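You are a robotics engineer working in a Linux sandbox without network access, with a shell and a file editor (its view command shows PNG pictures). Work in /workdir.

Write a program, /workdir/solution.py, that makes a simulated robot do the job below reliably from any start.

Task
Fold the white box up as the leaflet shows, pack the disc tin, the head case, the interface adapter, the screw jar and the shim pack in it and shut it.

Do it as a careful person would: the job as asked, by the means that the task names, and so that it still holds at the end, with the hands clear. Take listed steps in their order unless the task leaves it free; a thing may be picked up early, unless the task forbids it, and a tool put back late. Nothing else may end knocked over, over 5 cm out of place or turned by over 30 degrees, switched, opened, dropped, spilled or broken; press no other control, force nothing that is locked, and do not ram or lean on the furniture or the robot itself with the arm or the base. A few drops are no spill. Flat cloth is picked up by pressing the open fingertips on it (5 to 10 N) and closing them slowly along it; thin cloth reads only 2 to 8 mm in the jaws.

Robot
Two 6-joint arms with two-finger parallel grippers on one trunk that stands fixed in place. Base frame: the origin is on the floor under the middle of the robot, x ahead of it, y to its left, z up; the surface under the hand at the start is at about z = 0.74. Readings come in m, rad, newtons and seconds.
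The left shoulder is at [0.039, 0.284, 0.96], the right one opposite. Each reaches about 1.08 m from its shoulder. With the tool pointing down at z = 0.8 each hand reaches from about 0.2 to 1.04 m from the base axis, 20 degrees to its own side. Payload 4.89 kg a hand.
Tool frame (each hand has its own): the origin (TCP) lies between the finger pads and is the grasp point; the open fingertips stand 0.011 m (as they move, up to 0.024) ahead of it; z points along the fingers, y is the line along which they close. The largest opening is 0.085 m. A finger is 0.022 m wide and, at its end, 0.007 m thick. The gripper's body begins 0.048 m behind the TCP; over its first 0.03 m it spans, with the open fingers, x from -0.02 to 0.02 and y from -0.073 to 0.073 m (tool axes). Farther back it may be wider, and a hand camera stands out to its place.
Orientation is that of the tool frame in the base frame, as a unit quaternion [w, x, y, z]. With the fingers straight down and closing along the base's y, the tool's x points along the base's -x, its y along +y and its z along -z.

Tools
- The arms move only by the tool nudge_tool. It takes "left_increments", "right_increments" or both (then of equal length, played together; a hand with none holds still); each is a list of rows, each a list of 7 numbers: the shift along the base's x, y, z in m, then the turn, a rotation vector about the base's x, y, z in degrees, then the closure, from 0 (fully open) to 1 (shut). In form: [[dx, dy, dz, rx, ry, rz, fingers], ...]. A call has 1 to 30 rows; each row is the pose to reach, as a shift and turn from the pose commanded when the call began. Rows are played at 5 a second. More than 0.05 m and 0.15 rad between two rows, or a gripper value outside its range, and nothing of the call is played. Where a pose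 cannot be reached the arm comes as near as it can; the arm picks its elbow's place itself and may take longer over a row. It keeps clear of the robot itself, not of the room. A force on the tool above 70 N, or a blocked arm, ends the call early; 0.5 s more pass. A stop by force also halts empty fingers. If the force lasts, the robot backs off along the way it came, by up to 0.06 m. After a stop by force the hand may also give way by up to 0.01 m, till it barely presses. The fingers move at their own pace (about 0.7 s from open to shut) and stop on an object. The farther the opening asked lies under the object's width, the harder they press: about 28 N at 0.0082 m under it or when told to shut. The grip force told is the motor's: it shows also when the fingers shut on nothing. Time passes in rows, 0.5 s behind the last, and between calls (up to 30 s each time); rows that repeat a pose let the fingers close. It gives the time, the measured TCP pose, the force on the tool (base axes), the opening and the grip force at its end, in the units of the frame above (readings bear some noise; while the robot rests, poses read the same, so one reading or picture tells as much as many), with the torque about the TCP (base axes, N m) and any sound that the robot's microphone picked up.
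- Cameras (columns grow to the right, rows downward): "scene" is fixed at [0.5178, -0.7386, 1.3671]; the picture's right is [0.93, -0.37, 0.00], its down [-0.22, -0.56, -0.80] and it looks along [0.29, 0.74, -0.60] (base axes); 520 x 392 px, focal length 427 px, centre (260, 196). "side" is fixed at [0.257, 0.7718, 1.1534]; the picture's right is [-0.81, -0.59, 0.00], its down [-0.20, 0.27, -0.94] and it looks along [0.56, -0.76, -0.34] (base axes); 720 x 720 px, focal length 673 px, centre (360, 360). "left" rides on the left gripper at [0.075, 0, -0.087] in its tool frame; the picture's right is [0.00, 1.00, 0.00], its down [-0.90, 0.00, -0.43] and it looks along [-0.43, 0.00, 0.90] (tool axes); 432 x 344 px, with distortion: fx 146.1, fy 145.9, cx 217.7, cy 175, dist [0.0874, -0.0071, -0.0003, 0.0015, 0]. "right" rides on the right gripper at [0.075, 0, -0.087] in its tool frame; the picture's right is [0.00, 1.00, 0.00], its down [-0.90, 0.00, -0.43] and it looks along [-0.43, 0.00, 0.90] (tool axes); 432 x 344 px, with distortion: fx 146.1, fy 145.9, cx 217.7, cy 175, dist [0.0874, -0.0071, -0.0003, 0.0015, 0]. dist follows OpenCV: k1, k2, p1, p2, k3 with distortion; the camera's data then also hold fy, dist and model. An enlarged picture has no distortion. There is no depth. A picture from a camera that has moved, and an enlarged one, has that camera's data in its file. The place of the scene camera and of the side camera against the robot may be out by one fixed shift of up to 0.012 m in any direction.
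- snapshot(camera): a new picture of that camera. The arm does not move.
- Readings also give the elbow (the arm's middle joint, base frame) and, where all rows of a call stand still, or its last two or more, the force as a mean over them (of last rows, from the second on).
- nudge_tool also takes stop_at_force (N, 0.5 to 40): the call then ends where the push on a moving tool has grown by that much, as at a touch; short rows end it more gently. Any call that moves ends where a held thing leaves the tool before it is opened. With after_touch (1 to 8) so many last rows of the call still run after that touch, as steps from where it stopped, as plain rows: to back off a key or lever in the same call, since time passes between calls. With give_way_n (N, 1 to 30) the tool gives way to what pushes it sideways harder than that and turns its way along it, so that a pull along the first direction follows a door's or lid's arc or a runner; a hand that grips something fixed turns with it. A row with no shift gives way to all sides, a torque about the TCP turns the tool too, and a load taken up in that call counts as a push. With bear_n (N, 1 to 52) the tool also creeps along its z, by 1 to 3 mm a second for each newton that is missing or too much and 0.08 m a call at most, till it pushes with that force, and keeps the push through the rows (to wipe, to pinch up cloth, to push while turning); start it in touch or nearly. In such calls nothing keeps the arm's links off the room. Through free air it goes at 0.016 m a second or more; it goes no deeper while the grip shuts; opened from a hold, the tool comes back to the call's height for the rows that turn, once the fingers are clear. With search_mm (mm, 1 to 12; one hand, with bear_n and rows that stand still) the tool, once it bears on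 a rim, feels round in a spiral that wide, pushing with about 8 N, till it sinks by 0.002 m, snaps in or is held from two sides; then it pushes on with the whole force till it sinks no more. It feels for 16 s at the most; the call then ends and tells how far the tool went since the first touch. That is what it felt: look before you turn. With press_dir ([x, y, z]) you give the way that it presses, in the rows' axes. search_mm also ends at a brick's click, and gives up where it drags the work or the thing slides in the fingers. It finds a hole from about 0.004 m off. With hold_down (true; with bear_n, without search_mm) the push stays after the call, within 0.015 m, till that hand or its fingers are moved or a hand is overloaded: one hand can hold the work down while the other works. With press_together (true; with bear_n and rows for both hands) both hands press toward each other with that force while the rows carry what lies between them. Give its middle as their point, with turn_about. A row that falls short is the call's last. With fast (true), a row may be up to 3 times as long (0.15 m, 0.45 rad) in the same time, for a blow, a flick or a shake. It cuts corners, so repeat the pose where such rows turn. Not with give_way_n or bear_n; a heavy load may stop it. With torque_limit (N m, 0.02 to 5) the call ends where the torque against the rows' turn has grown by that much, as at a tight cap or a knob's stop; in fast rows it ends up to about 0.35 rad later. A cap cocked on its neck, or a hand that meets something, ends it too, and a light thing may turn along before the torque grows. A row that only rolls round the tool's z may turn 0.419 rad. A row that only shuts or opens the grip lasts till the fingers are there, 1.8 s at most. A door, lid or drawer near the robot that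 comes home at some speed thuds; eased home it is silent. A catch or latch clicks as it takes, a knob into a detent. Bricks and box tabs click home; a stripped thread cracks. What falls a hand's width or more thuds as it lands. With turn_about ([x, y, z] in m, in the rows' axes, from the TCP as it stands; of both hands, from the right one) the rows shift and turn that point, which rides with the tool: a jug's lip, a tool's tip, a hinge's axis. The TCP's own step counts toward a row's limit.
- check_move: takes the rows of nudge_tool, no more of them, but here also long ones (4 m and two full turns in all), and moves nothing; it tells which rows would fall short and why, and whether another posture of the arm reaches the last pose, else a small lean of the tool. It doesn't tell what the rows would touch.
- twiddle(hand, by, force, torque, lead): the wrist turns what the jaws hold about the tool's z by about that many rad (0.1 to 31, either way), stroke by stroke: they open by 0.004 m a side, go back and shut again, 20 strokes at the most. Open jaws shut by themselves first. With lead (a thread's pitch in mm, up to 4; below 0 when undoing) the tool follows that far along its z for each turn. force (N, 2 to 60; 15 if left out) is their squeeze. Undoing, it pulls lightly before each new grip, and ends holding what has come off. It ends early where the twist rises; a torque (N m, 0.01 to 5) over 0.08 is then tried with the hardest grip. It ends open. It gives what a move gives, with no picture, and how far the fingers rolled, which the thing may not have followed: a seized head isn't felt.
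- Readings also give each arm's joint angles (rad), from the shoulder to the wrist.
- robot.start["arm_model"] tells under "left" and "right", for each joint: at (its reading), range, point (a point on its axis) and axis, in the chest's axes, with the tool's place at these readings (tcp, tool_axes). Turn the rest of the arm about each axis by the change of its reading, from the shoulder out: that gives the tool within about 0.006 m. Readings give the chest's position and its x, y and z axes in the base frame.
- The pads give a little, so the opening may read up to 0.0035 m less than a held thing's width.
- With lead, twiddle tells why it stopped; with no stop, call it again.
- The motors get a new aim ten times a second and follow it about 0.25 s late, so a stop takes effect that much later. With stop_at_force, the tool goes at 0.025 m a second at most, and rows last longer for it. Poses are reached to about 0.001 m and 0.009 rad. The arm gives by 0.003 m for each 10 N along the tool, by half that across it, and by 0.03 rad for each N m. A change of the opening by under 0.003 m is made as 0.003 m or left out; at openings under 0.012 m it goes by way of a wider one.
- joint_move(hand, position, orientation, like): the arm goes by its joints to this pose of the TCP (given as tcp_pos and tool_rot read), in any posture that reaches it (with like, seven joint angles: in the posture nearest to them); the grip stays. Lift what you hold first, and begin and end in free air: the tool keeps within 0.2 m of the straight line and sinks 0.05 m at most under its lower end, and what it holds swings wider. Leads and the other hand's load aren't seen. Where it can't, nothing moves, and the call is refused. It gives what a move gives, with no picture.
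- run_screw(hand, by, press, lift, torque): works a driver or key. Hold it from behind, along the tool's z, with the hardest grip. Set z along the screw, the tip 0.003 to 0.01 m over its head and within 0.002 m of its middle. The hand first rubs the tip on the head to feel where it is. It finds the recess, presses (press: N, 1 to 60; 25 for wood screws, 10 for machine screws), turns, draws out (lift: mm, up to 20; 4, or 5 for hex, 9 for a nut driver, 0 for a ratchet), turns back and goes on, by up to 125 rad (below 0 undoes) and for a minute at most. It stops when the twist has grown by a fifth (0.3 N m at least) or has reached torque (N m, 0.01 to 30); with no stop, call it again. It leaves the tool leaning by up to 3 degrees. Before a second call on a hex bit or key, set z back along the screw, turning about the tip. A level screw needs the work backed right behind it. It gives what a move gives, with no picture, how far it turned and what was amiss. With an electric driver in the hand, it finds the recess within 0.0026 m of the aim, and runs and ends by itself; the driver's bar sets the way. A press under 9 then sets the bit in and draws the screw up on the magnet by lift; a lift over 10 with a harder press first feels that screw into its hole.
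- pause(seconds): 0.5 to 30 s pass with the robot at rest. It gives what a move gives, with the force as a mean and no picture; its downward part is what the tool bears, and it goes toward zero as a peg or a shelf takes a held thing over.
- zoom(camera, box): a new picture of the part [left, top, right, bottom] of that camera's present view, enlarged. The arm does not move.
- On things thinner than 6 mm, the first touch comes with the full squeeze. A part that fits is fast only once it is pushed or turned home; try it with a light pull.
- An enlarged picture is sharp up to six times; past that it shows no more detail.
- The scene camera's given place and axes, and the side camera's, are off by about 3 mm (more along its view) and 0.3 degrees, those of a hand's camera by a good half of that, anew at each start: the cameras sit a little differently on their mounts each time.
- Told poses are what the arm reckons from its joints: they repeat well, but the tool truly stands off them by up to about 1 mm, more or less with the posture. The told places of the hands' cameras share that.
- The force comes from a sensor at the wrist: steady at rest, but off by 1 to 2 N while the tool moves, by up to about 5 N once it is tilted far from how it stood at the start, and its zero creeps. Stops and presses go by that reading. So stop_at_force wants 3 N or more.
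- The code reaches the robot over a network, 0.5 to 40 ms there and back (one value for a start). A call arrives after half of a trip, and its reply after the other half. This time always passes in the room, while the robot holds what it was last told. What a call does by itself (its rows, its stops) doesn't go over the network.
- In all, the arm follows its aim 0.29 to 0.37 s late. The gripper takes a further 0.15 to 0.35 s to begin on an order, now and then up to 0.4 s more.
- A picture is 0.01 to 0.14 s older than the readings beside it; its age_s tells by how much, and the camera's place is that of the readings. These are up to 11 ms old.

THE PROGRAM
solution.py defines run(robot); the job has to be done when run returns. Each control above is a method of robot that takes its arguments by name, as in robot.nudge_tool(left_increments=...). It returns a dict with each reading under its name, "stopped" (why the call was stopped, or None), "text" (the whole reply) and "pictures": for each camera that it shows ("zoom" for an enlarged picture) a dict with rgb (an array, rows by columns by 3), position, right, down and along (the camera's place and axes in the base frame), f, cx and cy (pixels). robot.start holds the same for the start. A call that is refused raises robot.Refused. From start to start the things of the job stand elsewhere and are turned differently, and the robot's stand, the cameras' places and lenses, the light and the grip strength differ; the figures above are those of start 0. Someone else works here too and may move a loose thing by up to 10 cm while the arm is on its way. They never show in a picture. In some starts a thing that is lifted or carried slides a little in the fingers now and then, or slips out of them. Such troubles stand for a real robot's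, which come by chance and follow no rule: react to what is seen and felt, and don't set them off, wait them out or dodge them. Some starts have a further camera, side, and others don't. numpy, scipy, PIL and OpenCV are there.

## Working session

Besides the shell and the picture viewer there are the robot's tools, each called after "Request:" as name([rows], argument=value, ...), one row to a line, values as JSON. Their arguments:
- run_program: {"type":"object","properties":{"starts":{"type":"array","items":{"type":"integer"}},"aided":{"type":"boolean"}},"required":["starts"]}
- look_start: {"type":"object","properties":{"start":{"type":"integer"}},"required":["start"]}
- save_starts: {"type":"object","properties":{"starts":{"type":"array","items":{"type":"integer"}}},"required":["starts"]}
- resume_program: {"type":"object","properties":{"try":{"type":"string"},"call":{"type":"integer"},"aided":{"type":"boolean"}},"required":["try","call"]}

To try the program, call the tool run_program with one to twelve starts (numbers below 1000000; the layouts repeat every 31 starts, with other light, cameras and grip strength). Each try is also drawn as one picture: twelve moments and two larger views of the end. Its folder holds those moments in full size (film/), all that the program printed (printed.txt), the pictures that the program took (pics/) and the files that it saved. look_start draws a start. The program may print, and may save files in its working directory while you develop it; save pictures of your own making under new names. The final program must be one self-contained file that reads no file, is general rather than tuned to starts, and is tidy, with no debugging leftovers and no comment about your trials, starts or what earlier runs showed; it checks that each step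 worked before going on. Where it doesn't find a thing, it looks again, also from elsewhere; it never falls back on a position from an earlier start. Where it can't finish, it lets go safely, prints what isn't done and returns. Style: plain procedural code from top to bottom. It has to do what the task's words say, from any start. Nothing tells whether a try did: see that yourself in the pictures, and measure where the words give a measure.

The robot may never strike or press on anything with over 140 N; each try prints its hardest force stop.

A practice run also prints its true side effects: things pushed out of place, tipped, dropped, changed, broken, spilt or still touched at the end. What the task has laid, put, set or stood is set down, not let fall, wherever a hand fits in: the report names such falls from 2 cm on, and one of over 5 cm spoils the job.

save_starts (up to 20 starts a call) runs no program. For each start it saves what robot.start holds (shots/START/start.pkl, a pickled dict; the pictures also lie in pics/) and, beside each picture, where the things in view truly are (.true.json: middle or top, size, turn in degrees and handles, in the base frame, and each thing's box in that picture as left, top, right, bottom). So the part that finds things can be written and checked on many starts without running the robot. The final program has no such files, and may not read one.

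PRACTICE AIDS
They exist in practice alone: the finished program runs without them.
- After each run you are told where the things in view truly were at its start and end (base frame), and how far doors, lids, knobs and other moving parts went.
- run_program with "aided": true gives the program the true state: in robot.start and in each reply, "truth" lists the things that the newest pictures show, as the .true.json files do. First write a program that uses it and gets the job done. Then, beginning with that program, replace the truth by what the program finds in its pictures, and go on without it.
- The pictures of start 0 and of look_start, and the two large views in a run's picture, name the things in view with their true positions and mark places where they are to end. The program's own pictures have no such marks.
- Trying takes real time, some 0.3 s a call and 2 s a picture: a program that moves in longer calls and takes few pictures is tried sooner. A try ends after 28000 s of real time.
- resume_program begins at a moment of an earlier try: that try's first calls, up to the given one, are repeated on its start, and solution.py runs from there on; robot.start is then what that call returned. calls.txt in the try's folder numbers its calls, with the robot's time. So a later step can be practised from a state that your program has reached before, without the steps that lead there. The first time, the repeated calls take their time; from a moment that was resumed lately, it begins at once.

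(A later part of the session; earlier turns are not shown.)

View /workdir/runs/055_start28/film.png

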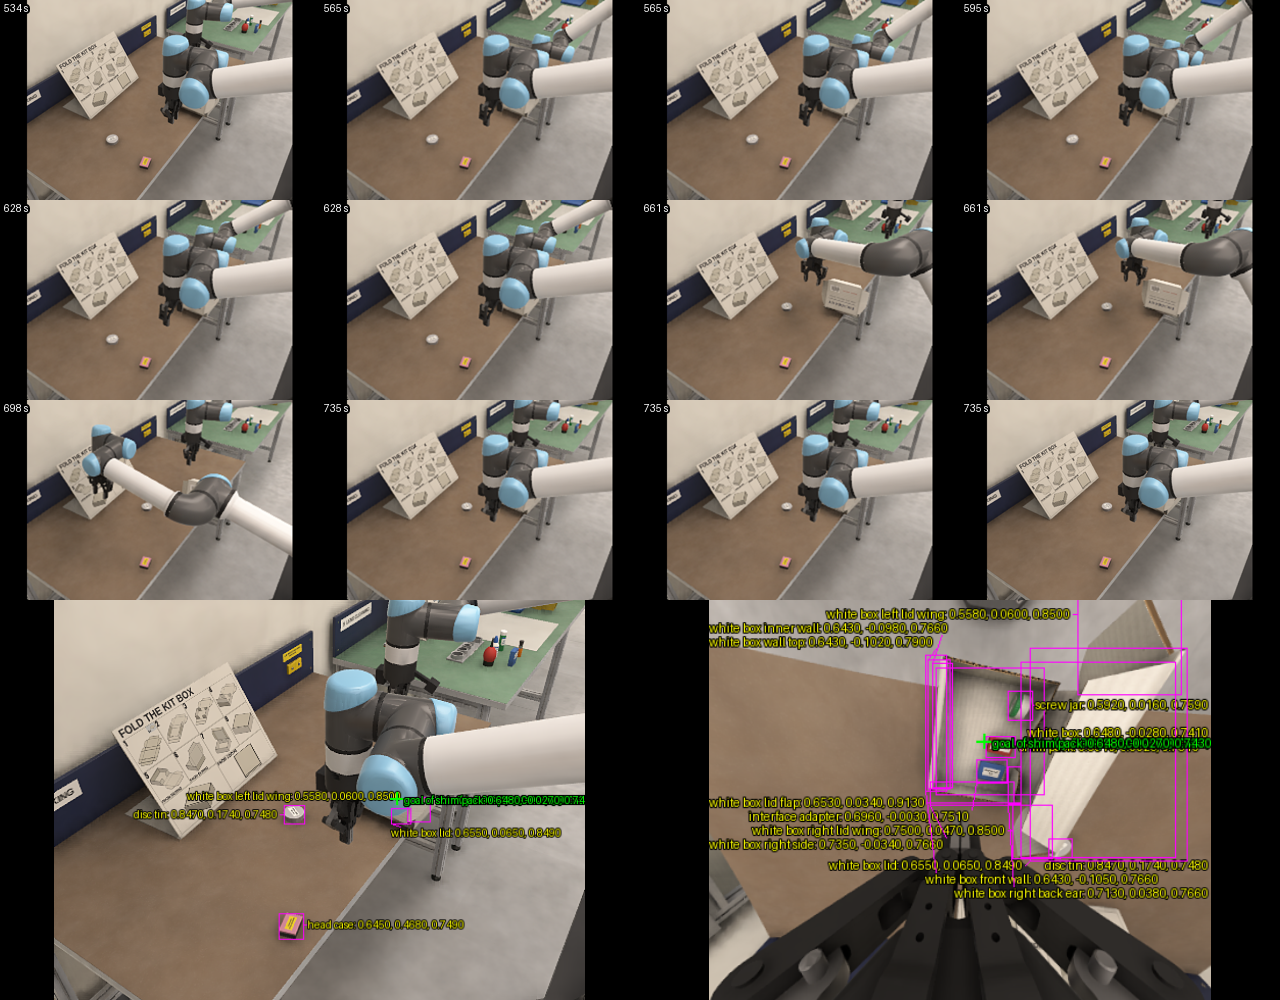

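```bash
cd /workdir && wc src/*.py && cat src/a_core.py src/b_vision.py
```

```text
    12     53 113385 src/_res.py
   235   1178   8405 src/a_core.py
   367   2294  17882 src/b_vision.py
   307   1932  14329 src/c_parts.py
   481   2658  19515 src/d_fold.py
    34    166   2069 src/dev_head.py
   178    999   7487 src/e_main.py
     2      4     39 src/x1.py
    31     93   1730 src/x_data.py
    47    148   2024 src/x_dry.py
  1694   9525 186865 total
"""Fold the white box, pack the five kit parts in it and shut it.

Lengths are in mm and angles in degrees. The work frame is the robot's base frame lifted to the
bench top, and mirrored where the blank lies the other way round, so that the box's front always
faces the hand F and its lid the hand B. The box frame has its origin in the middle of the box's
floor, y toward the lid and x away from the robot.
"""
import re
from types import SimpleNamespace

import cv2
import numpy as np
from scipy.optimize import least_squares
from scipy.spatial.transform import Rotation

F, B = -1, 1
X, Y, UP = np.eye(3)
DOWN = np.diag([-1.0, 1.0, -1.0])
BENCH_TOP = np.array([0, 0, 740.0])
SHOULDER = {hand: np.array([60, 420 * hand, 220.0]) for hand in (F, B)}
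OPEN, SHUT = 85.0, 0.0
LENS = np.array([75.0, 0, -87])
TIP = (0, 0, 24)
TIP_CORNERS = np.array([[x, y, z] for x in (-11.0, 11.0) for y, z in ((-6, 24), (6, 24), (-13, 18), (13, 18))])

S = SimpleNamespace()


class Failed(Exception):
    """A step that could not be done."""


def require(result, trouble):
    if not result:
        raise Failed(trouble)
    return result


# ---------------------------------------------------------------- geometry

def unit(v):
    return np.asarray(v, float) / np.linalg.norm(v)


def turn(axis, degrees):
    return Rotation.from_rotvec(np.radians(degrees) * axis).as_matrix()


def blend(R0, R1, share):
    return Rotation.from_rotvec(Rotation.from_matrix(R1 @ R0.T).as_rotvec() * share).as_matrix() @ R0


def angle_between(R0, R1):
    return np.degrees(Rotation.from_matrix(R1 @ R0.T).magnitude())


def heading(azimuth):
    return turn(UP, azimuth) @ X


def rise(u, degrees):
    """The level direction u, raised by an angle."""
    return u * np.cos(np.radians(degrees)) + UP * np.sin(np.radians(degrees))


def orient(z, x):
    z = unit(z)
    x = unit(x - z * (z @ x))
    return np.stack([x, np.cross(z, x), z], 1)


def lean(azimuth, tilt, camera=-1):
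    """Tool with its wrist leaning toward an azimuth, the camera on its upper (1) or lower (-1) side."""
    u = heading(azimuth)
    return orient(-rise(u, 90 - tilt), camera * rise(u, 180 - tilt))


def slant(azimuth, tilt, camera=1):
    """Like lean, but rolled so that the fingers' flat side lies along a crease that runs in y."""
    z = -rise(heading(azimuth), 90 - tilt)
    x = np.cross(z, Y)
    return orient(z, camera * x * np.sign(x[2]))


def upper_tip(R):
    return 11 * np.sign(R[2, 0]), 0, 24


def lower_tip(R):
    return -11 * np.sign(R[2, 0]), 0, 24


def tip_length(width):
    """How far the fingertips stand ahead of the TCP at an opening."""
    return np.sqrt(57 ** 2 - max(width / 2 - 6, 0) ** 2) - 33


def joints(hand, p, R):
    """The wrist's bend and roll for a pose, the arm's stretch (1 is straight) and the wrist's radius."""
    wrist = p - 242 * R[:, 2] - SHOULDER[hand]
    radius = np.hypot(*wrist[:2])
    u = heading(np.degrees(np.arctan2(wrist[1], wrist[0]) + hand * np.arcsin(min(1, 134 / radius))))
    link = unit(np.cross(R[:, 2], np.cross(UP, u)))
    end = wrist - 100 * link
    roll = np.degrees(np.arctan2(np.cross(link, R[:, 0]) @ R[:, 2], -link @ R[:, 0]))
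    return roll, np.hypot(end @ u, end[2]) / 817, radius


def reachable(hand, p, R):
    roll, stretch, radius = joints(hand, p, R)
    return abs(roll) < 168 and stretch < 0.985 and radius > 305


def within_reach(hand, p, R):
    """The pose, leaned about the fingertips toward the shoulder if the arm is too short for it."""
    tip = p + R @ TIP
    axis = unit(np.cross(R[:, 2], tip - SHOULDER[hand]))
    for angle in np.arange(0, 30, 0.25):
        leaned = turn(axis, angle) @ R
        if joints(hand, tip - leaned @ TIP, leaned)[1] < 0.99:
            break
    return tip - leaned @ TIP, leaned


# ---------------------------------------------------------------- readings and moves

def side(hand):
    return 'left' if hand * S.mirror[1] > 0 else 'right'


def pose(hand):
    w, x, y, z = S.reply[side(hand) + '_tool_rot']
    R = Rotation.from_quat([x, y, z, w]).as_matrix() * np.outer(S.mirror, S.mirror)
    return 1000 * S.mirror * S.reply[side(hand) + '_tcp_pos'] - BENCH_TOP, R


def force(hand):
    """The force on the tool, in the box's axes."""
    return S.axes.T @ (S.mirror * S.reply[side(hand) + '_ft_force'])


def opening(hand):
    return 1000 * S.reply[side(hand) + '_opening']


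def set_box(x, y, yaw):
    S.box = np.array([x, y, yaw])
    S.origin, S.axes = np.array([x, y, 0.0]), turn(UP, yaw)


def spot(*P):
    """A point of the box frame in the work frame."""
    return S.origin + S.axes @ P


def at(P, R, point=TIP, width=None):
    """The waypoint that puts a point of the tool on P; P and R are in the box frame."""
    return spot(*(P - R @ point)), S.axes @ R, width


def shifted(hand, shift, width=None):
    return pose(hand)[0] + S.axes @ shift, None, width


def jaws(width):
    return None, None, width


def rows_for(paths, step):
    """Cut the hands' waypoints (position, orientation, opening; None keeps one) into rows of equal number."""
    last = {hand: (*pose(hand), S.width[side(hand)]) for hand in paths}
    rows = {hand: [] for hand in paths}
    for points in zip(*paths.values()):
        goal = {hand: [old if new is None else new for old, new in zip(last[hand], point)]
                for hand, point in zip(paths, points)}
        goal = {hand: (*within_reach(hand, p, R), width) for hand, (p, R, width) in goal.items()}
        count = max(max(np.linalg.norm(goal[hand][0] - last[hand][0]) / step,
                        angle_between(last[hand][1], goal[hand][1]) / 8.3, 1) for hand in paths)
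        for hand, (p, R, width) in goal.items():
            for t in np.linspace(0, 1, int(np.ceil(count)) + 1)[1:]:
                rows[hand].append((last[hand][0] + t * (p - last[hand][0]), blend(last[hand][1], R, t), width))
        last = goal
    return rows


def increment(base, row):
    shift = S.mirror * (row[0] - base[0]) / 1000
    rotation = Rotation.from_matrix(row[1] @ base[1].T * np.outer(S.mirror, S.mirror)).as_rotvec()
    return [float(v) for v in (*shift, *np.degrees(rotation), np.clip(1 - row[2] / OPEN, 0, 1))]


def play(paths, step=45, carrying=False, **options):
    """Move the hands through their waypoints, `step` mm a row. Returns why it was stopped, or None."""
    rows = rows_for(paths, step)
    base = {hand: pose(hand) for hand in paths}
    while any(rows.values()):
        count = min(30, *map(len, rows.values()))
        while any(angle_between(base[hand][1], row[1]) > 165 for hand in rows for row in rows[hand][:count]):
            count -= 1
        increments = {side(hand) + '_increments': [increment(base[hand], row) for row in rows[hand][:count]] for hand in rows}
        S.reply = S.robot.nudge_tool(**increments, **options)
        stopped, text = S.reply['stopped'], S.reply['text']
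        S.clicks += sum(line.count('click') for line in text.split('\n') if line.startswith('heard'))
        last_row = re.search(r'(?:stopped in|as far as the arm can:) row (\d+)', text)
        if last_row:
            count = np.clip(int(last_row.group(1)) - bool(stopped), 1, count)
        for hand in rows:
            base[hand], S.width[side(hand)] = rows[hand][count - 1], rows[hand][count - 1][2]
            del rows[hand][:count]
        if stopped and (carrying or 'held thing left' not in stopped):
            return stopped
        if stopped or last_row:
            rows, base = rows_for(rows, step + 1), {hand: pose(hand) for hand in paths}
    return None


def wait(seconds):
    S.reply = S.robot.pause(seconds=seconds)


def flight(hand, p, R, width=None, height=230):
    """Waypoints to a pose by way of a safe height, rolling the wrist within its range."""
    p0, R0 = pose(hand)
    high0, high = (q + UP * max(0, height - q[2]) for q in (p0, p))
    roll = joints(hand, high, R)[0] - joints(hand, high0, R0)[0]
    halfway = blend(R0 @ turn(UP, -roll / 2), R @ turn(UP, roll / 2), 0.5)
    return [(high0, R0, None), ((high0 + high) / 2, halfway, width), (high, R, width), (p, R, width)]


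def park(*hands):
    """Take hands out of the way, unless they are there already."""
    places = {hand: np.array([560, 400 * hand, 260.0]) for hand in hands}
    paths = {hand: flight(hand, p, DOWN) for hand, p in places.items() if np.linalg.norm(pose(hand)[0] - p) > 10}
    if paths:
        play(paths)


# ---------------------------------------------------------------- pictures

def as_view(hand, data):
    """A picture of a hand's camera: its colours, and the camera's data in the work frame."""
    rgb = np.asarray(data['rgb'], np.float32)
    logs = np.log(cv2.GaussianBlur(rgb, (0, 0), 1.0) + 8)
    light = (rgb.mean(2) / 255) ** 2.2
    view = SimpleNamespace(
        side=side(hand), tool=pose(hand)[1], size=np.array(rgb.shape[1::-1]),
        planes=np.dstack([logs[..., 0] - logs[..., 1], logs[..., 2] - logs[..., 1], light]),
        told_place=1000 * S.mirror * data['position'] - BENCH_TOP,
        told_axes=S.mirror * [data['right'], data['down'], data['along']],
        focal=np.array([data['f'], data.get('fy', data['f'])]), centre=np.array([data['cx'], data['cy']]),
        dist=data.get('dist', np.zeros(5)))
    apply_mount(view)
    return view


def apply_mount(view):
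    """Correct a view's camera by what is known of its shift (mm) and twist (mrad) on the hand."""
    shift, twist = S.mount[view.side].reshape(2, 3) @ view.tool.T
    view.place = view.told_place + shift
    view.axes = view.told_axes @ Rotation.from_rotvec(twist / 1000).as_matrix().T


def project(view, P):
    d = (P - view.place) @ view.axes.T
    x, y = d[..., 0] / np.maximum(d[..., 2], 1), d[..., 1] / np.maximum(d[..., 2], 1)
    k1, k2, p1, p2, _ = view.dist
    r2 = np.minimum(x * x + y * y, 6)
    k = 1 + k1 * r2 + k2 * r2 ** 2
    return view.centre + view.focal * np.stack([x * k + 2 * p1 * x * y + p2 * (r2 + 2 * x * x),
                                                y * k + 2 * p2 * x * y + p1 * (r2 + 2 * y * y)], -1)


def sample(view, P):
    """Redness, blueness (both against the bench's) and brightness at points; NaN where they are out of sight."""
    pixels = project(view, P).reshape(-1, P.shape[-2], 2).astype(np.float32) - 0.5
    values = cv2.remap(view.planes, pixels[..., 0], pixels[..., 1], cv2.INTER_LINEAR,
                       borderValue=(np.nan,) * 3).reshape(P.shape)
    ray = (P - view.place) @ view.tool
    values[ray[..., 0] < -0.55 * ray[..., 2]] = np.nan
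    return values - [*S.bench_colour[view.side], 0]


def look(hand, spots, radius):
    """Enlarged pictures of the squares around some spots."""
    wait(0.5)
    whole = as_view(hand, S.robot.snapshot(camera=side(hand))['pictures'][side(hand)])
    views = []
    for spot in spots:
        pixels = project(whole, spot + radius * np.array([X + Y, X - Y, Y - X, -X - Y]))
        low, high = np.clip(pixels.min(0), 0, whole.size), np.clip(pixels.max(0), 0, whole.size)
        if min(high - low) > 16:
            reply = S.robot.zoom(camera=side(hand), box=[int(v) for v in (*low, *high)])
            views.append(as_view(hand, reply['pictures']['zoom']))
    return views


def grid(x0, x1, y0, y1, cell, z):
    xs, ys = np.meshgrid(np.arange(x0, x1, cell), np.arange(y0, y1, cell), indexing='ij')
    return np.dstack([xs, ys, np.full(xs.shape, z)]).astype(float)


def is_bench(colours):
    return np.hypot(colours[..., 0], colours[..., 1]) < 0.085


def is_grey(colours):
    return np.hypot(colours[..., 0] + 0.13, colours[..., 1] - 0.135) < 0.095


def disc(radius):
    return cv2.getStructuringElement(cv2.MORPH_ELLIPSE, (2 * int(radius) + 1,) * 2)


def clearance(taken, cell):
    """Each cell's distance from the nearest taken one."""
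    return cell * cv2.distanceTransform((~taken).astype(np.uint8), cv2.DIST_L2, 5)


def trace(view, points, normals, reach):
    """Where something pale ends near each point, along its normal. Returns which were found, and where."""
    offsets = np.arange(-reach - 2, reach + 2.01, 0.25)
    across = np.cross(normals, UP)[:, None, None] * np.linspace(-2, 2, 5)[:, None, None]
    colours = sample(view, points[:, None, None] + across + normals[:, None, None] * offsets[:, None]).mean(1)
    light = np.nan_to_num(colours[..., 2], nan=1)
    inner, outer = light[:, :-16], light[:, 16:]
    drop = np.where(is_grey(colours[:, :-16]) & (outer > 0.05 * inner), light[:, 5:-11] - light[:, 11:-5], 0)
    best = drop.argmax(1)
    rows = np.arange(len(points))
    weights = np.maximum(drop - 0.5 * drop.max(1, keepdims=True), 0) * (abs(np.arange(drop.shape[1]) - best[:, None]) < 9)
    edge = (weights @ offsets[8:-8]) / (weights.sum(1) + 1e-9)
    found = (np.isfinite(colours).all((1, 2)) & (outer[rows, best] < 0.75 * inner[rows, best])
             & (drop[rows, best] > 0.1 * inner[rows, best]) & (abs(edge) < reach - 0.7))
    return found, points + normals * edge[:, None]


# ---------------------------------------------------------------- finding the box

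HALF_BLANK = np.array([(0, -177), (30, -177), (31, -180), (64, -180), (65, -177), (81.5, -177), (84, -132.5),
                       (123, -132.5), (132.7, -114), (134.7, -75), (134.7, 75), (132.7, 108), (123, 128), (82, 130),
                       (98, 140), (122, 176), (122, 246), (82, 261), (77, 267), (65, 307.5), (0, 307.5)])
BLANK = np.vstack([HALF_BLANK, HALF_BLANK[-2:0:-1] * [-1, 1]])
FRONT_EDGES = [((3, -177), (25, -177)), ((35, -180.3), (60, -180.3)), ((81.4, -173), (83.5, -137))]
SIDE_EDGES = [((94, -133.2), (119, -133.2)), ((132.7, -110), (132.7, -80)), ((134.7, -70), (134.7, 70)),
              ((132.7, 80), (132.7, 104))]
LID_EDGES = [((122, 180), (122, 242)), ((116, 247.6), (88, 258.6)), ((75.5, 272), (66.7, 303)), ((60, 307.5), (3, 307.5))]
OPEN_RIM = [((3, -77.7), (82, -77.7)), ((84.5, -62), (84.5, 30))]
SHUT_RIM = [((3, -77.7), (82, -77.7)), ((82.4, -62), (82.4, 66)), ((82, 77.5), (3, 77.5))]


def edge_points(edges):
    """Points and outward normals along straight edges of the box and along their mirror images."""
    points, normals = [], []
    for a, b in np.array(edges, float):
        along = np.linspace(a, b, int(np.linalg.norm(b - a) / 6) + 2)
        for flip in (np.array([1, 1]), np.array([-1, 1])):
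            points += [(*(flip * p), 0) for p in along]
            normals += [(*(flip * unit([b[1] - a[1], a[0] - b[0]])), 0)] * len(along)
    return np.array(points), np.array(normals)


def edge_errors(change, sightings):
    """How far the sighted edges lie off the box's, after a change of the box's place and of the two mounts."""
    box, errors = S.box + change[:3], []
    for view, where, points, normals in sightings:
        shift, twist = (change[3:9] if view.side == 'left' else change[9:]).reshape(2, 3) @ view.tool.T
        place, ray = view.place + shift, where - view.place
        ray = ray + np.cross(twist / 1000, ray)
        where = place + ray * (where[:, 2:] - place[2]) / ray[:, 2:]
        errors.append((((where - [box[0], box[1], 0]) @ turn(UP, box[2]) - points) * normals).sum(1))
    return np.concatenate(errors)


def fit_box(views, edges, reach=10, height=3, calibrate=False):
    """Correct the box's place by level edges at a height. Returns whether enough of them were seen and fit.

    Views from several poses of both hands can correct the cameras' mounts as well.
    """
    points, normals = edge_points(edges)
    free = 15 if calibrate else 3
    for width in (reach, 7, 5):
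        sightings = []
        for view in views:
            apply_mount(view)
            P, N = S.origin + points @ S.axes.T, normals @ S.axes.T
            P[:, 2] = height - 3 * (((view.place - P) * N).sum(1) > 0)
            found, where = trace(view, P, N, width)
            sightings.append((view, where[found], points[found], normals[found]))
        if sum(len(sighting[1]) for sighting in sightings) < 25:
            return False
        mounts = np.r_[S.mount['left'], S.mount['right']]

        def cost(q):
            change = np.r_[q, np.zeros(15 - free)]
            errors = edge_errors(change, sightings)
            return np.r_[0.25 * errors / np.sqrt(1 + abs(errors) / 0.5), 0.02 * q[:3], 0.45 * (mounts + change[3:])]

        change = np.r_[least_squares(cost, np.zeros(free), ftol=1e-4).x, np.zeros(15 - free)]
        good = abs(edge_errors(change, sightings)) < 1.5
        S.fit = edge_errors(change, sightings), sightings  #D
        set_box(*(S.box + change[:3]))
        S.mount = dict(zip(('left', 'right'), (mounts + change[3:]).reshape(2, 6)))
    support = abs(np.concatenate([sighting[3] for sighting in sightings])[good]).sum(0)
    return good.mean() > 0.6 and min(support[:2]) > 8


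# ---------------------------------------------------------------- surveying the bench

CELL = 4
MAP = grid(500, 1200, -640, 640, CELL, 0)


def map_index(P):
    cells = np.round((np.asarray(P)[..., :2] - MAP[0, 0, :2]) / CELL).astype(int)
    return tuple(np.moveaxis(np.clip(cells, 0, np.array(MAP.shape[:2]) - 1), -1, 0))


def footprint(outline):
    """The map's cells inside an outline that is given in the work frame."""
    corners = np.round((outline[:, :2] - MAP[0, 0, :2]) / CELL)[:, ::-1].astype(np.int32)
    return cv2.fillPoly(np.zeros(MAP.shape[:2], np.uint8), [corners], 1) > 0


def blank_outline(box):
    return box[:2] + BLANK @ turn(UP, box[2])[:2, :2].T


def learn_bench_colour(views):
    """The bench is the brownest thing that covers much of the view."""
    for name in {view.side for view in views}:
        S.bench_colour[name] = np.zeros(2)
        colours = np.concatenate([sample(view, MAP[30:110, 40:-40]).reshape(-1, 3) for view in views if view.side == name])
        colours = colours[np.isfinite(colours[:, 0]), :2]
        brown = colours[:, 0] - colours[:, 1]
        S.bench_colour[name] = np.median(colours[abs(brown - np.percentile(brown, 75)) < 0.08], 0)


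def bench_edge(views):
    """The bench's near edge as the line x = slope * y + offset."""
    strip, points = grid(480, 720, -480, 480, 2, 0)[:, ::5], []
    for view in views:
        colours = sample(view, strip)
        inside = cv2.blur(is_bench(colours).astype(np.float32), (1, 6))
        outside = cv2.blur((colours[..., 1] - colours[..., 0] > 0.13).astype(np.float32), (1, 6))
        step = inside[6:] + outside[:-6]
        points += [strip[row + 3, column, :2] - [1, 0] for column, row in enumerate(step.argmax(0))
                   if step[row, column] > 1.6 and inside[:row, column].max(initial=0) < 0.6]
    if len(points) < 20:
        return None
    x, y = np.transpose(points)
    near = abs(x - np.median(x)) < 25
    for limit in (10, 5, 3):
        line = np.polyfit(y[near], x[near], 1)
        near = abs(x - np.polyval(line, y)) < limit
    return line


def match_blank(pale):
    """The place and turn at which the blank's outline fits a map of pale (1) and brown (-1) cells best."""
    best, size = (-np.inf,), 86
    padded = np.pad(pale.astype(np.float32), size)
    for yaw in range(-180, 180, 2):
        corners = np.round(size + blank_outline(np.array([0, 0, yaw])) / CELL)[:, ::-1].astype(np.int32)
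        inside = cv2.fillPoly(np.zeros((2 * size + 1,) * 2, np.float32), [corners], 1)
        scores = cv2.matchTemplate(padded, inside - 2 * (cv2.dilate(inside, disc(4)) - inside), cv2.TM_CCORR)
        cell = np.unravel_index(scores.argmax(), scores.shape)
        best = max(best, (scores[cell], *MAP[cell][:2], yaw))
    return best[1:]


def map_bench(views):
    """Find the bench's edge, the blank and the free bench in the views. Returns whether it did."""
    learn_bench_colour(views)
    colours = np.array([sample(view, MAP) for view in views])
    bench, grey = is_bench(colours).any(0), is_grey(colours).any(0)
    S.edge = bench_edge(views)
    if S.edge is None:
        return False
    set_box(*match_blank((1.0 * grey - bench) * (MAP[..., 0] > np.polyval(S.edge, MAP[..., 1]))))
    if not fit_box(views, FRONT_EDGES + SIDE_EDGES + LID_EDGES, 14, calibrate=True):
        return False
    S.edge = bench_edge(views)
    bench |= clearance(footprint(blank_outline(S.box)), CELL) < 8
    bench &= MAP[..., 0] > np.polyval(S.edge, MAP[..., 1])
    S.bench = cv2.morphologyEx(bench.astype(np.uint8), cv2.MORPH_CLOSE, disc(1)) > 0
    return True


# ---------------------------------------------------------------- finding the parts

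def part(name, sizes, level, colour, place, tilt, grip):
    return SimpleNamespace(name=name, sizes=sizes, size=sizes[0], level=level, colour=colour, place=place, tilt=tilt,
                           grip=grip, dropped=False)


# sizes: length, width and height as the part stands, and as it shows when it has fallen on its side; level: the
# middle height of its coloured body; colour: a test on redness and blueness; place and tilt: where it goes in the
# box and how far the tool leans there, to clear the lid and the front wall; grip: whether the jaws close along (0)
# or across (90) it there.
PARTS = [
    part('screw jar', [(32, 32, 21), (32, 8, 32)], 17, lambda r, b: (r < -0.35) & (b < 0.05) & (b > r), (-47, 26), 25, 0),
    part('shim pack', [(42, 24, 16), (42, 16, 24)], 8,
         lambda r, b: (r > 0.22) & (b > -0.15) & (b < 0.02 + 0.45 * r), (0, 26), 25, 90),
    part('interface adapter', [(46, 32, 16), (46, 16, 32)], 8, lambda r, b: (r < -0.15) & (b > 0.31), (47, 25), 25, 90),
    part('disc tin', [(53, 53, 17)], 17, None, (-36, -24), 15, 0),
    part('head case', [(48, 36, 18), (48, 18, 36)], 15, lambda r, b: (r > 0.08) & (b > 0.13) & (b > 0.55 * r), (38, -30), 15, 0),
]


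def is_round(thing):
    return thing.size[0] == thing.size[1]


def on_its_side(thing):
    return thing.size != thing.sizes[0]


def coloured_blobs(thing, view, cells, colours):
    """Blobs of a part's colour and about its size, as (misfit, x, y, yaw, size)."""
    mask = cv2.morphologyEx(thing.colour(colours[..., 0], colours[..., 1]).astype(np.uint8), cv2.MORPH_OPEN, disc(1))
    hidden = clearance(np.isnan(colours[..., 0]), 1) < 3
    blobs = []
    for contour in cv2.findContours(cv2.morphologyEx(mask, cv2.MORPH_CLOSE, disc(8)), cv2.RETR_EXTERNAL,
                                    cv2.CHAIN_APPROX_NONE)[0]:
        columns, rows = contour[:, 0].T
        (x, y), sides, yaw = cv2.minAreaRect(cells[rows, columns, :2].astype(np.float32))
        slope = np.hypot(*(view.place[:2] - [x, y])) / view.place[2]
        for size in thing.sizes[:1 + thing.dropped]:
            excess = np.sort(sides)[::-1] + 1 - size[:2]
            if excess.min() > -7 and excess.max() < 7 + max(16, size[2]) * slope and not hidden[rows, columns].any():
                blobs.append((abs(excess).sum() + 10 * slope, x, y, yaw + 90 * (sides[1] > sides[0]), size))
    return blobs


def ring(inner, outer):
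    """A filter that takes the mean between two radii."""
    radii = np.hypot(*np.mgrid[-40:41, -40:41])
    cells = (radii >= inner) & (radii <= outer)
    return cells / cells.sum()


def grey_discs(thing, view, cells, colours):
    """Grey discs of the tin's size, as (misfit, x, y, yaw, size). On the white card only its shadow sets it off."""
    radius = thing.size[0] / 2
    scores = cv2.filter2D(is_grey(colours).astype(np.float32), -1, ring(0, radius - 4))
    if cells[0, 0, 2] > thing.level:
        light = np.log(np.nan_to_num(colours[..., 2], nan=0.1) + 0.02)
        scores *= 0.3 + cv2.filter2D(light, -1, ring(radius - 4, radius - 1) - ring(radius + 1, radius + 4))
    else:
        scores -= cv2.filter2D(np.where(is_bench(colours), 0, np.float32(1)), -1, ring(radius + 4.5, radius + 10))
    cell = np.unravel_index(scores.argmax(), scores.shape)
    if scores[cell] < 0.55:
        return []
    centre = cells[cell]
    normals = np.array([heading(azimuth) for azimuth in range(0, 360, 10)])
    for _ in range(2):
        found, where = trace(view, centre + radius * normals, normals, 7)
        found &= (normals @ (view.place - centre) < 0.1 * view.place[2])
        if found.sum() < 10:
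            return []
        centre = np.r_[least_squares(lambda c: np.hypot(*(where[found, :2] - c).T) - radius, centre[:2],
                                     loss='soft_l1', f_scale=0.5).x, centre[2]]
    errors = abs(np.hypot(*(where[found] - centre)[:, :2].T) - radius)
    return [(20 * (1 - scores[cell]), *centre[:2], 0, thing.size)] if np.median(errors) < 1.2 else []


def blobs_of(thing, view, cells):
    return (coloured_blobs if thing.colour else grey_discs)(thing, view, cells, sample(view, cells))


def best_blob(thing, blobs):
    """The x, y and yaw of the blob that fits best, or None. Notes which way up the part lies."""
    if not blobs:
        return None
    _, *where, thing.size = min(blobs)
    return np.array(where)


def find_on_bench(thing, views):
    found = []
    for view in views:
        corners = (np.array([[0, 0], [1, 0], [0, 1], [1, 1]]) * view.size - view.centre) / view.focal
        rays = np.c_[corners, np.ones(4)] @ view.axes
        ends = view.place[:2] + rays[:, :2] * view.place[2] / np.maximum(-rays[:, 2:], 0.3)
        low, high = np.maximum(ends.min(0), MAP[0, 0, :2]), np.minimum(ends.max(0), MAP[-1, -1, :2])
        if min(high - low) > 40:
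            found += blobs_of(thing, view, grid(low[0], high[0], low[1], high[1], 1, thing.level))
    bench = clearance(S.bench, CELL)
    return best_blob(thing, [blob for blob in found if bench[map_index(blob[1:3])] < 45])


def find_in_box(thing, views):
    cells = S.origin + grid(-88, 89, -72, 77, 1, 3 + thing.level) @ S.axes.T
    return best_blob(thing, [blob for view in views for blob in blobs_of(thing, view, cells)])


def shows_brown(views, start, end, reach):
    """Whether a cut edge of the card, or the bench, shows within reach of most of a line in the box frame."""
    line = np.linspace(start, end, 15)
    across = np.arange(-reach, reach + 0.1, 0.5)[:, None] * unit(np.cross(line[-1] - line[0], UP))
    colours = np.array([sample(view, S.origin + (line[:, None] + across) @ S.axes.T) for view in views])
    log('   brown?',start,np.percentile(np.nan_to_num(colours[..., 0] - colours[..., 1], nan=-1).max((0,2)),[20,40,80]).round(2).tolist())  #D
    return (colours[..., 0] - colours[..., 1] > -0.09).any((0, 2)).mean() > 0.6
```

```bash
cd /workdir && cat src/c_parts.py
```

```text
# ---------------------------------------------------------------- what is where

def survey_views(spread):
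    views = []
    for tilt, x in ((5, 700), (24, 980)):
        R = turn(Y, -tilt) @ DOWN
        play({hand: flight(hand, np.array([670, spread * hand, 475]) - R @ LENS, R, OPEN, 260) for hand in (F, B)})
        for hand in (F, B):
            views += look(hand, [np.array([x, y * hand, 0]) for y in (130, 430)], 190)
    return views


def note_parts(views, things):
    """Note where some parts lie on the bench. Returns whether all of them were seen."""
    for thing in things:
        S.parts[thing.name] = find_on_bench(thing, views)
        log('   found',thing.name,S.parts[thing.name],T.get(thing.name,{}).get('centre'),T.get(thing.name,{}).get('yaw'))  #D
    return all(S.parts[thing.name] is not None for thing in things)


def survey_bench():
    """Find the flat blank and all parts; mirror the work frame if the blank's front faces the left hand."""
    views = []
    for spread in (210, 340, 170, 420):
        views += survey_views(spread)
        if not map_bench(views):
            views = []
        elif abs((S.box[2] + 180) % 360 - 180) > 90:
            S.mirror, views = S.mirror * [1, -1, 1], []
            S.mount = {name: np.zeros(6) for name in S.mount}
        elif note_parts(views, PARTS):
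            log('survey',S.box,np.round(true_box()) if T else '',S.edge)  #D
            return
    raise Failed('the blank and the five parts were not all found')


def search_part(thing):
    """Look over the whole bench for a part that is no longer where it was seen. Returns whether it was found."""
    found = any(note_parts(survey_views(spread), [thing]) for spread in (210, 340, 420))
    park(F, B)
    return found


def in_box(thing):
    where = S.parts[thing.name]
    return S.folded and where is not None and (abs((where[:2] - S.box[:2]) @ S.axes[:2, :2]) < [86, 76]).all()


def room(p, R, width, taking=None):
    """The gap that the gripper keeps at a pose from the leaflet, the folded box and the parts that it is not taking."""
    half, tip = width / 2, tip_length(width)
    outline = [(x, y, z) for x in (-11, 11) for y, z in ((half, tip), (half + 13, tip - 6), (half + 29, tip - 49))]
    outline += [(-20, 73, -66), (20, 73, -66), (100, 20, -86), (100, 20, -126), (-58, 20, -83), (-58, 20, -126)]
    P = p + np.vstack([outline, np.multiply(outline, [1, -1, 1])]) @ R.T
    gaps = [S.from_leaflet[map_index(P - 0.4 * P[:, 2:] * X)].min() - CELL]
    for thing in PARTS:
        where, low = S.parts[thing.name], P[P[:, 2] < 26]
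        if thing is not taking and where is not None and len(low):
            local = abs((low[:, :2] - where[:2]) @ turn(UP, where[2])[:2, :2])
            gaps.append((np.hypot(*local.T) - thing.size[0] / 2 if is_round(thing)
                         else (local - np.divide(thing.size[:2], 2)).max(1)).min())
    if S.folded:
        Q = (P - S.origin) @ S.axes
        if in_box(taking):
            gaps.append(np.maximum(([85, 70] - abs(Q[:, :2])).min(1), Q[:, 2] - 46).min())
        else:
            gaps.append((abs(Q - [0, 14, 0]) - [88, 92, 52]).max(1).min())
        gaps.append((abs(Q - [0, 75, 118]) - [122, 37, 66]).max(1).min())
    return min(gaps)


# ---------------------------------------------------------------- picking and placing

LOW = 38


def grasp_pose(thing, grasp, x, y, floor, azimuth=None, tilt=None):
    """The pose that holds a part which stands at x, y on a floor, with the fingertips just above that floor."""
    R = lean(grasp.azimuth if azimuth is None else azimuth, grasp.tilt if tilt is None else tilt)
    level, slope = 0.7 * min(thing.size[2], 21), np.radians(grasp.tilt)
    ahead = tip_length(grasp.width) - (level - 5.5 - 11 * np.sin(slope)) / np.cos(slope)
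    return np.array([x, y, floor + level]) - ahead * R[:, 2], R


def nearer_hand(thing):
    return B if S.parts[thing.name][1] > (S.box[1] + 20 if S.folded else 0) and not in_box(thing) else F


def plan_grasp(thing, to_pack):
    """The best way to take a part, or None. To pack it, the tilt and the side of the grip are given."""
    x, y, yaw = S.parts[thing.name]
    hand, inside, options = nearer_hand(thing), in_box(thing), []
    home = np.degrees(np.arctan2(SHOULDER[hand][1] - y, SHOULDER[hand][0] - x)) % 360
    if is_round(thing):
        ways = [(home + off, thing.size[0], 0, 0) for off in range(-80, 81, 20)]
    else:
        ways = [(yaw + grip + 90 + flip + skew, thing.size[grip // 90], abs(skew), grip != thing.grip)
                for grip in ([thing.grip] if to_pack or on_its_side(thing) else (0, 90)) for flip in (0, 180)
                for skew in ((0,) if to_pack else (0, -12, 12, -24, 24))]
    for azimuth, width, skew, awkward in ways:
        off = abs((azimuth - home + 180) % 360 - 180)
        for tilt in ((thing.tilt,) if to_pack else (0, 10, 25, 33, 40)):
            grasp = SimpleNamespace(hand=hand, azimuth=azimuth % 360, tilt=tilt, width=width, floor=3 * inside,
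                                    wide=min(OPEN, width + (9 if inside else 16) + 0.6 * skew + 5 * awkward))
            p, R = grasp_pose(thing, grasp, x, y, grasp.floor)
            gap = min(room(p - back * R[:, 2], R, grasp.wide, thing) for back in (0, 40, 80, 120))
            if off < 100 and gap > (0 if inside else 2) and reachable(hand, p, R):
                options.append((0.1 * off + abs(tilt - 10) + 3 * skew + 25 * awkward - 2 * min(gap, 12), len(options), grasp))
    return min(options)[2] if options else None


def holds(grasp):
    return 11 < opening(grasp.hand) < grasp.width + 7


def take(thing, grasp):
    """Close the jaws on a part and lift it a little. Returns whether it came up; if not, the hand backs off."""
    hand = grasp.hand
    p, R = grasp_pose(thing, grasp, *S.parts[thing.name][:2], grasp.floor)
    play({hand: [(p - 32 * R[:, 2], R, None)]}, step=25)
    if not play({hand: [(p, R, None)]}, step=5, stop_at_force=7):
        play({hand: [jaws(SHUT)] * 2})
        show('gripped '+thing.name,hand)  #D
        if holds(grasp) and not play({hand: [(p + LOW * UP, R, None)]}, step=12, carrying=True) and holds(grasp):
            return True
    show('missed '+thing.name,hand)  #D
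    thing.dropped = True
    play({hand: [jaws(grasp.wide)] * 2 + [(p - 70 * R[:, 2], R, None)]}, step=25)
    return False


def look_down_on(thing):
    """Look at a part from straight above, where it shows which way up it lies. Returns whether it was seen."""
    hand, (x, y, _) = nearer_hand(thing), S.parts[thing.name]
    park(-hand)
    play({hand: flight(hand, np.array([x, y, 320]) - DOWN @ LENS, DOWN, OPEN)})
    return note_parts(look(hand, [np.array([x, y, 10])], 100), [thing])


def still_there(thing, grasp):
    """Take a last look from the pose before the grasp, and correct the grasp. Returns whether it can be made."""
    expected = S.parts[thing.name]
    if not note_parts(look(grasp.hand, [np.r_[expected[:2], 10]], 80), [thing]):
        return False
    change = S.parts[thing.name] - expected
    turned = 0 if is_round(thing) else (change[2] + 90) % 180 - 90
    grasp.azimuth += turned
    return np.hypot(*change[:2]) < 8 and abs(turned) < 8


def pick(thing, to_pack):
    """Take a part from the bench. Returns the grasp, or None if there is no way."""
    for _ in range(8):
        if S.parts[thing.name] is None and not search_part(thing):
            raise Failed(f'the {thing.name} was not found')
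        if thing.dropped and not look_down_on(thing):
            continue
        grasp = plan_grasp(thing, to_pack)
        if grasp is None:
            return None
        p, R = grasp_pose(thing, grasp, *S.parts[thing.name][:2], 0)
        park(-grasp.hand)
        play({grasp.hand: flight(grasp.hand, p - 120 * R[:, 2], R, grasp.wide)})
        if (on_its_side(thing) or still_there(thing, grasp)) and take(thing, grasp):
            return grasp
    raise Failed(f'the {thing.name} could not be picked up')


def carry(thing, grasp, route, azimuth):
    """Take a held part low along a route of (x, y, height, tilt), turning it on the first leg.

    Returns whether it got there.
    """
    x, y, _ = S.parts[thing.name]
    start = np.array([min(x, 890), y, LOW + grasp.floor, grasp.tilt])
    points = [(start, grasp.azimuth), ((start + route[0]) / 2, (grasp.azimuth + azimuth) / 2)] + [(P, azimuth) for P in route]
    path = [(*grasp_pose(thing, grasp, *P[:3], angle, P[3]), None) for P, angle in points]
    return not play({grasp.hand: path}, step=25, carrying=True)


def set_down(thing, grasp):
    """Lower the part till it stands, let go and lift the hand. Returns whether it was held to the end."""
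    hand, p = grasp.hand, pose(grasp.hand)[0]
    p[2] = grasp_pose(thing, grasp, 0, 0, 0)[0][2]
    for height, step, touch in ((12, 8, 7), (-2, 2.5, 4)):
        if holds(grasp):
            play({hand: [(p + height * UP, None, None)]}, step, carrying=True, stop_at_force=touch)
    show('lowered %.1f'%(pose(hand)[0][2] - p[2]),hand)  #D
    held = holds(grasp)
    thing.dropped |= not held
    play({hand: [jaws(grasp.width + 9)] * 2 + [(p + 75 * UP, None, None)]}, step=20)
    return held


def parking_spot(hand):
    """A free spot on the hand's side of the bench, away from the folding."""
    lacks = [50 - clearance(~S.bench, CELL), 58 - S.from_work, -hand * MAP[..., 1]]
    lacks += [92 - np.linalg.norm(MAP[..., :2] - where[:2], axis=2) for where in S.parts.values() if where is not None]
    cost = np.linalg.norm(MAP - [760, 340 * hand, 0], axis=2) + 30 * np.maximum(lacks, 0).sum(0)
    return MAP[np.unravel_index(cost.argmin(), cost.shape)]


def set_aside(thing):
    """Move a part to a spot where it is out of the way and easy to reach."""
    grasp = pick(thing, to_pack=False)
    if grasp is None:
        raise Failed(f'the {thing.name} cannot be reached')
    x, y, _ = parking_spot(grasp.hand)
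    arrived = carry(thing, grasp, [(x, y, LOW, grasp.tilt)], 180)
    placed = set_down(thing, grasp) and arrived
    S.parts[thing.name] = np.array([x, y, S.parts[thing.name][2] + 180 - grasp.azimuth]) if placed else None


# ---------------------------------------------------------------- bringing the blank to the bench's edge

def work_place():
    """Where the box is folded: its near side hangs over the bench's edge, so that a finger gets under it."""
    return np.array([S.edge[1] + 58, 0, -np.degrees(np.arctan(S.edge[0]))])


def carry_path():
    offset = work_place() - S.box
    count = int(max(np.hypot(*offset[:2]) / 12, abs(offset[2]) / 3)) + 2
    return np.linspace(S.box, work_place(), count)[1:]


def map_work_area():
    """Mark what the blank and the hands will sweep over, and how far each cell is from the leaflet."""
    swept = footprint(np.array([(500, -195), (1200, -135), (1200, 255), (830, 255), (790, 330), (500, 330)]))
    for box in [S.box, *carry_path()]:
        ends = np.array([(-60, -205), (60, -205), (60, 332), (-60, 332)]) @ turn(UP, box[2])[:2, :2].T
        swept |= footprint(blank_outline(box)) | footprint(box[:2] + ends)
    S.from_work = clearance(swept, CELL)
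    bulky = (clearance(S.bench, CELL) > 42) & (MAP[..., 0] > 850)
    S.from_leaflet = clearance((clearance(bulky, CELL) < 62) & ~S.bench, CELL)


def parts_in_the_way():
    return [thing for thing in PARTS if S.from_work[map_index(S.parts[thing.name])] < 38]


def clamp_pose(hand, width, tilt, gap, z):
    """Open fingertips at the blank's end, `gap` beyond it."""
    end = 307.5 if hand == B else -180.3 if width > 60 else -177
    return at([0, end + hand * gap, z], lean(-90 * hand, tilt), (6, 0, tip_length(width) + 1), width)


def choose_clamp(hand):
    """The widest, most upright clamp that stays in reach, on the bench and clear of the leaflet."""
    options = []
    for width, tilt in ((OPEN, 0), (OPEN, 12), (40, 0), (40, 12), (40, 24)):
        goal = clamp_pose(hand, width, tilt, 10, 0)
        on_bench = goal[0][0] - abs(goal[1][0, 1]) * width / 2 > np.polyval(S.edge, goal[0][1]) + 8
        options.append((reachable(hand, *goal[:2]), min(room(*goal), 3), on_bench, -len(options), width, tilt))
    return max(options)[-2:]


def carry_blank():
    """Hold the blank lightly between the fingertips of both hands, end to end, and slide it to the work place."""
    clamp = {hand: choose_clamp(hand) for hand in (F, B)}
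    log('clamp',clamp)  #D
    play({hand: flight(hand, *clamp_pose(hand, *clamp[hand], 10, 110), height=120) for hand in (F, B)})
    expected = S.box
    views = look(F, [spot(0, -110, 0)], 140) + look(B, [spot(0, 230, 0)], 140)
    if not fit_box(views, FRONT_EDGES + SIDE_EDGES + LID_EDGES) or abs(S.box - expected).max() > 6:
        log('blank moved',expected,S.box)  #D
        return
    play({hand: [clamp_pose(hand, *clamp[hand], 10, 7)] for hand in (F, B)}, step=25)
    level = {}
    for hand in (F, B):
        goal = clamp_pose(hand, *clamp[hand], 10, -2)
        play({hand: [goal]}, step=1, stop_at_force=3)
        level[hand] = np.clip(pose(hand)[0][2] - goal[0][2] - 1.3, -1, 1.5)
    gap = 5
    play({hand: [clamp_pose(hand, *clamp[hand], gap, level[hand])] for hand in (F, B)}, step=3)
    idle = force(B)[1] - force(F)[1]
    show('down %.1f %.1f'%(level[F],level[B]),F,B)  #D
    while force(B)[1] - force(F)[1] - idle < 7 and gap > -6:
        gap -= 1
        play({hand: [clamp_pose(hand, *clamp[hand], gap, level[hand])] for hand in (F, B)})
    show('clamped %d'%gap,F,B)  #D
    if gap > -6:
        paths = {F: [], B: []}
        for box in carry_path():
            set_box(*box)
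            for hand in paths:
                paths[hand].append(clamp_pose(hand, *clamp[hand], gap, level[hand]))
        play(paths)
        show('carried',F,B)  #D
    play({hand: [clamp_pose(hand, *clamp[hand], 10, z) for z in (2, 90)] for hand in (F, B)}, step=30)


def prepare():
    """Clear the work area and bring the blank there."""
    for _ in range(8):
        survey_bench()
        map_work_area()
        in_the_way = parts_in_the_way()
        if not in_the_way and (abs(work_place() - S.box) < [4.5, 20, 2]).all():
            return
        for thing in in_the_way:
            set_aside(thing)
        if not in_the_way:
            carry_blank()
    raise Failed('the blank could not be brought to the edge of the bench')
```

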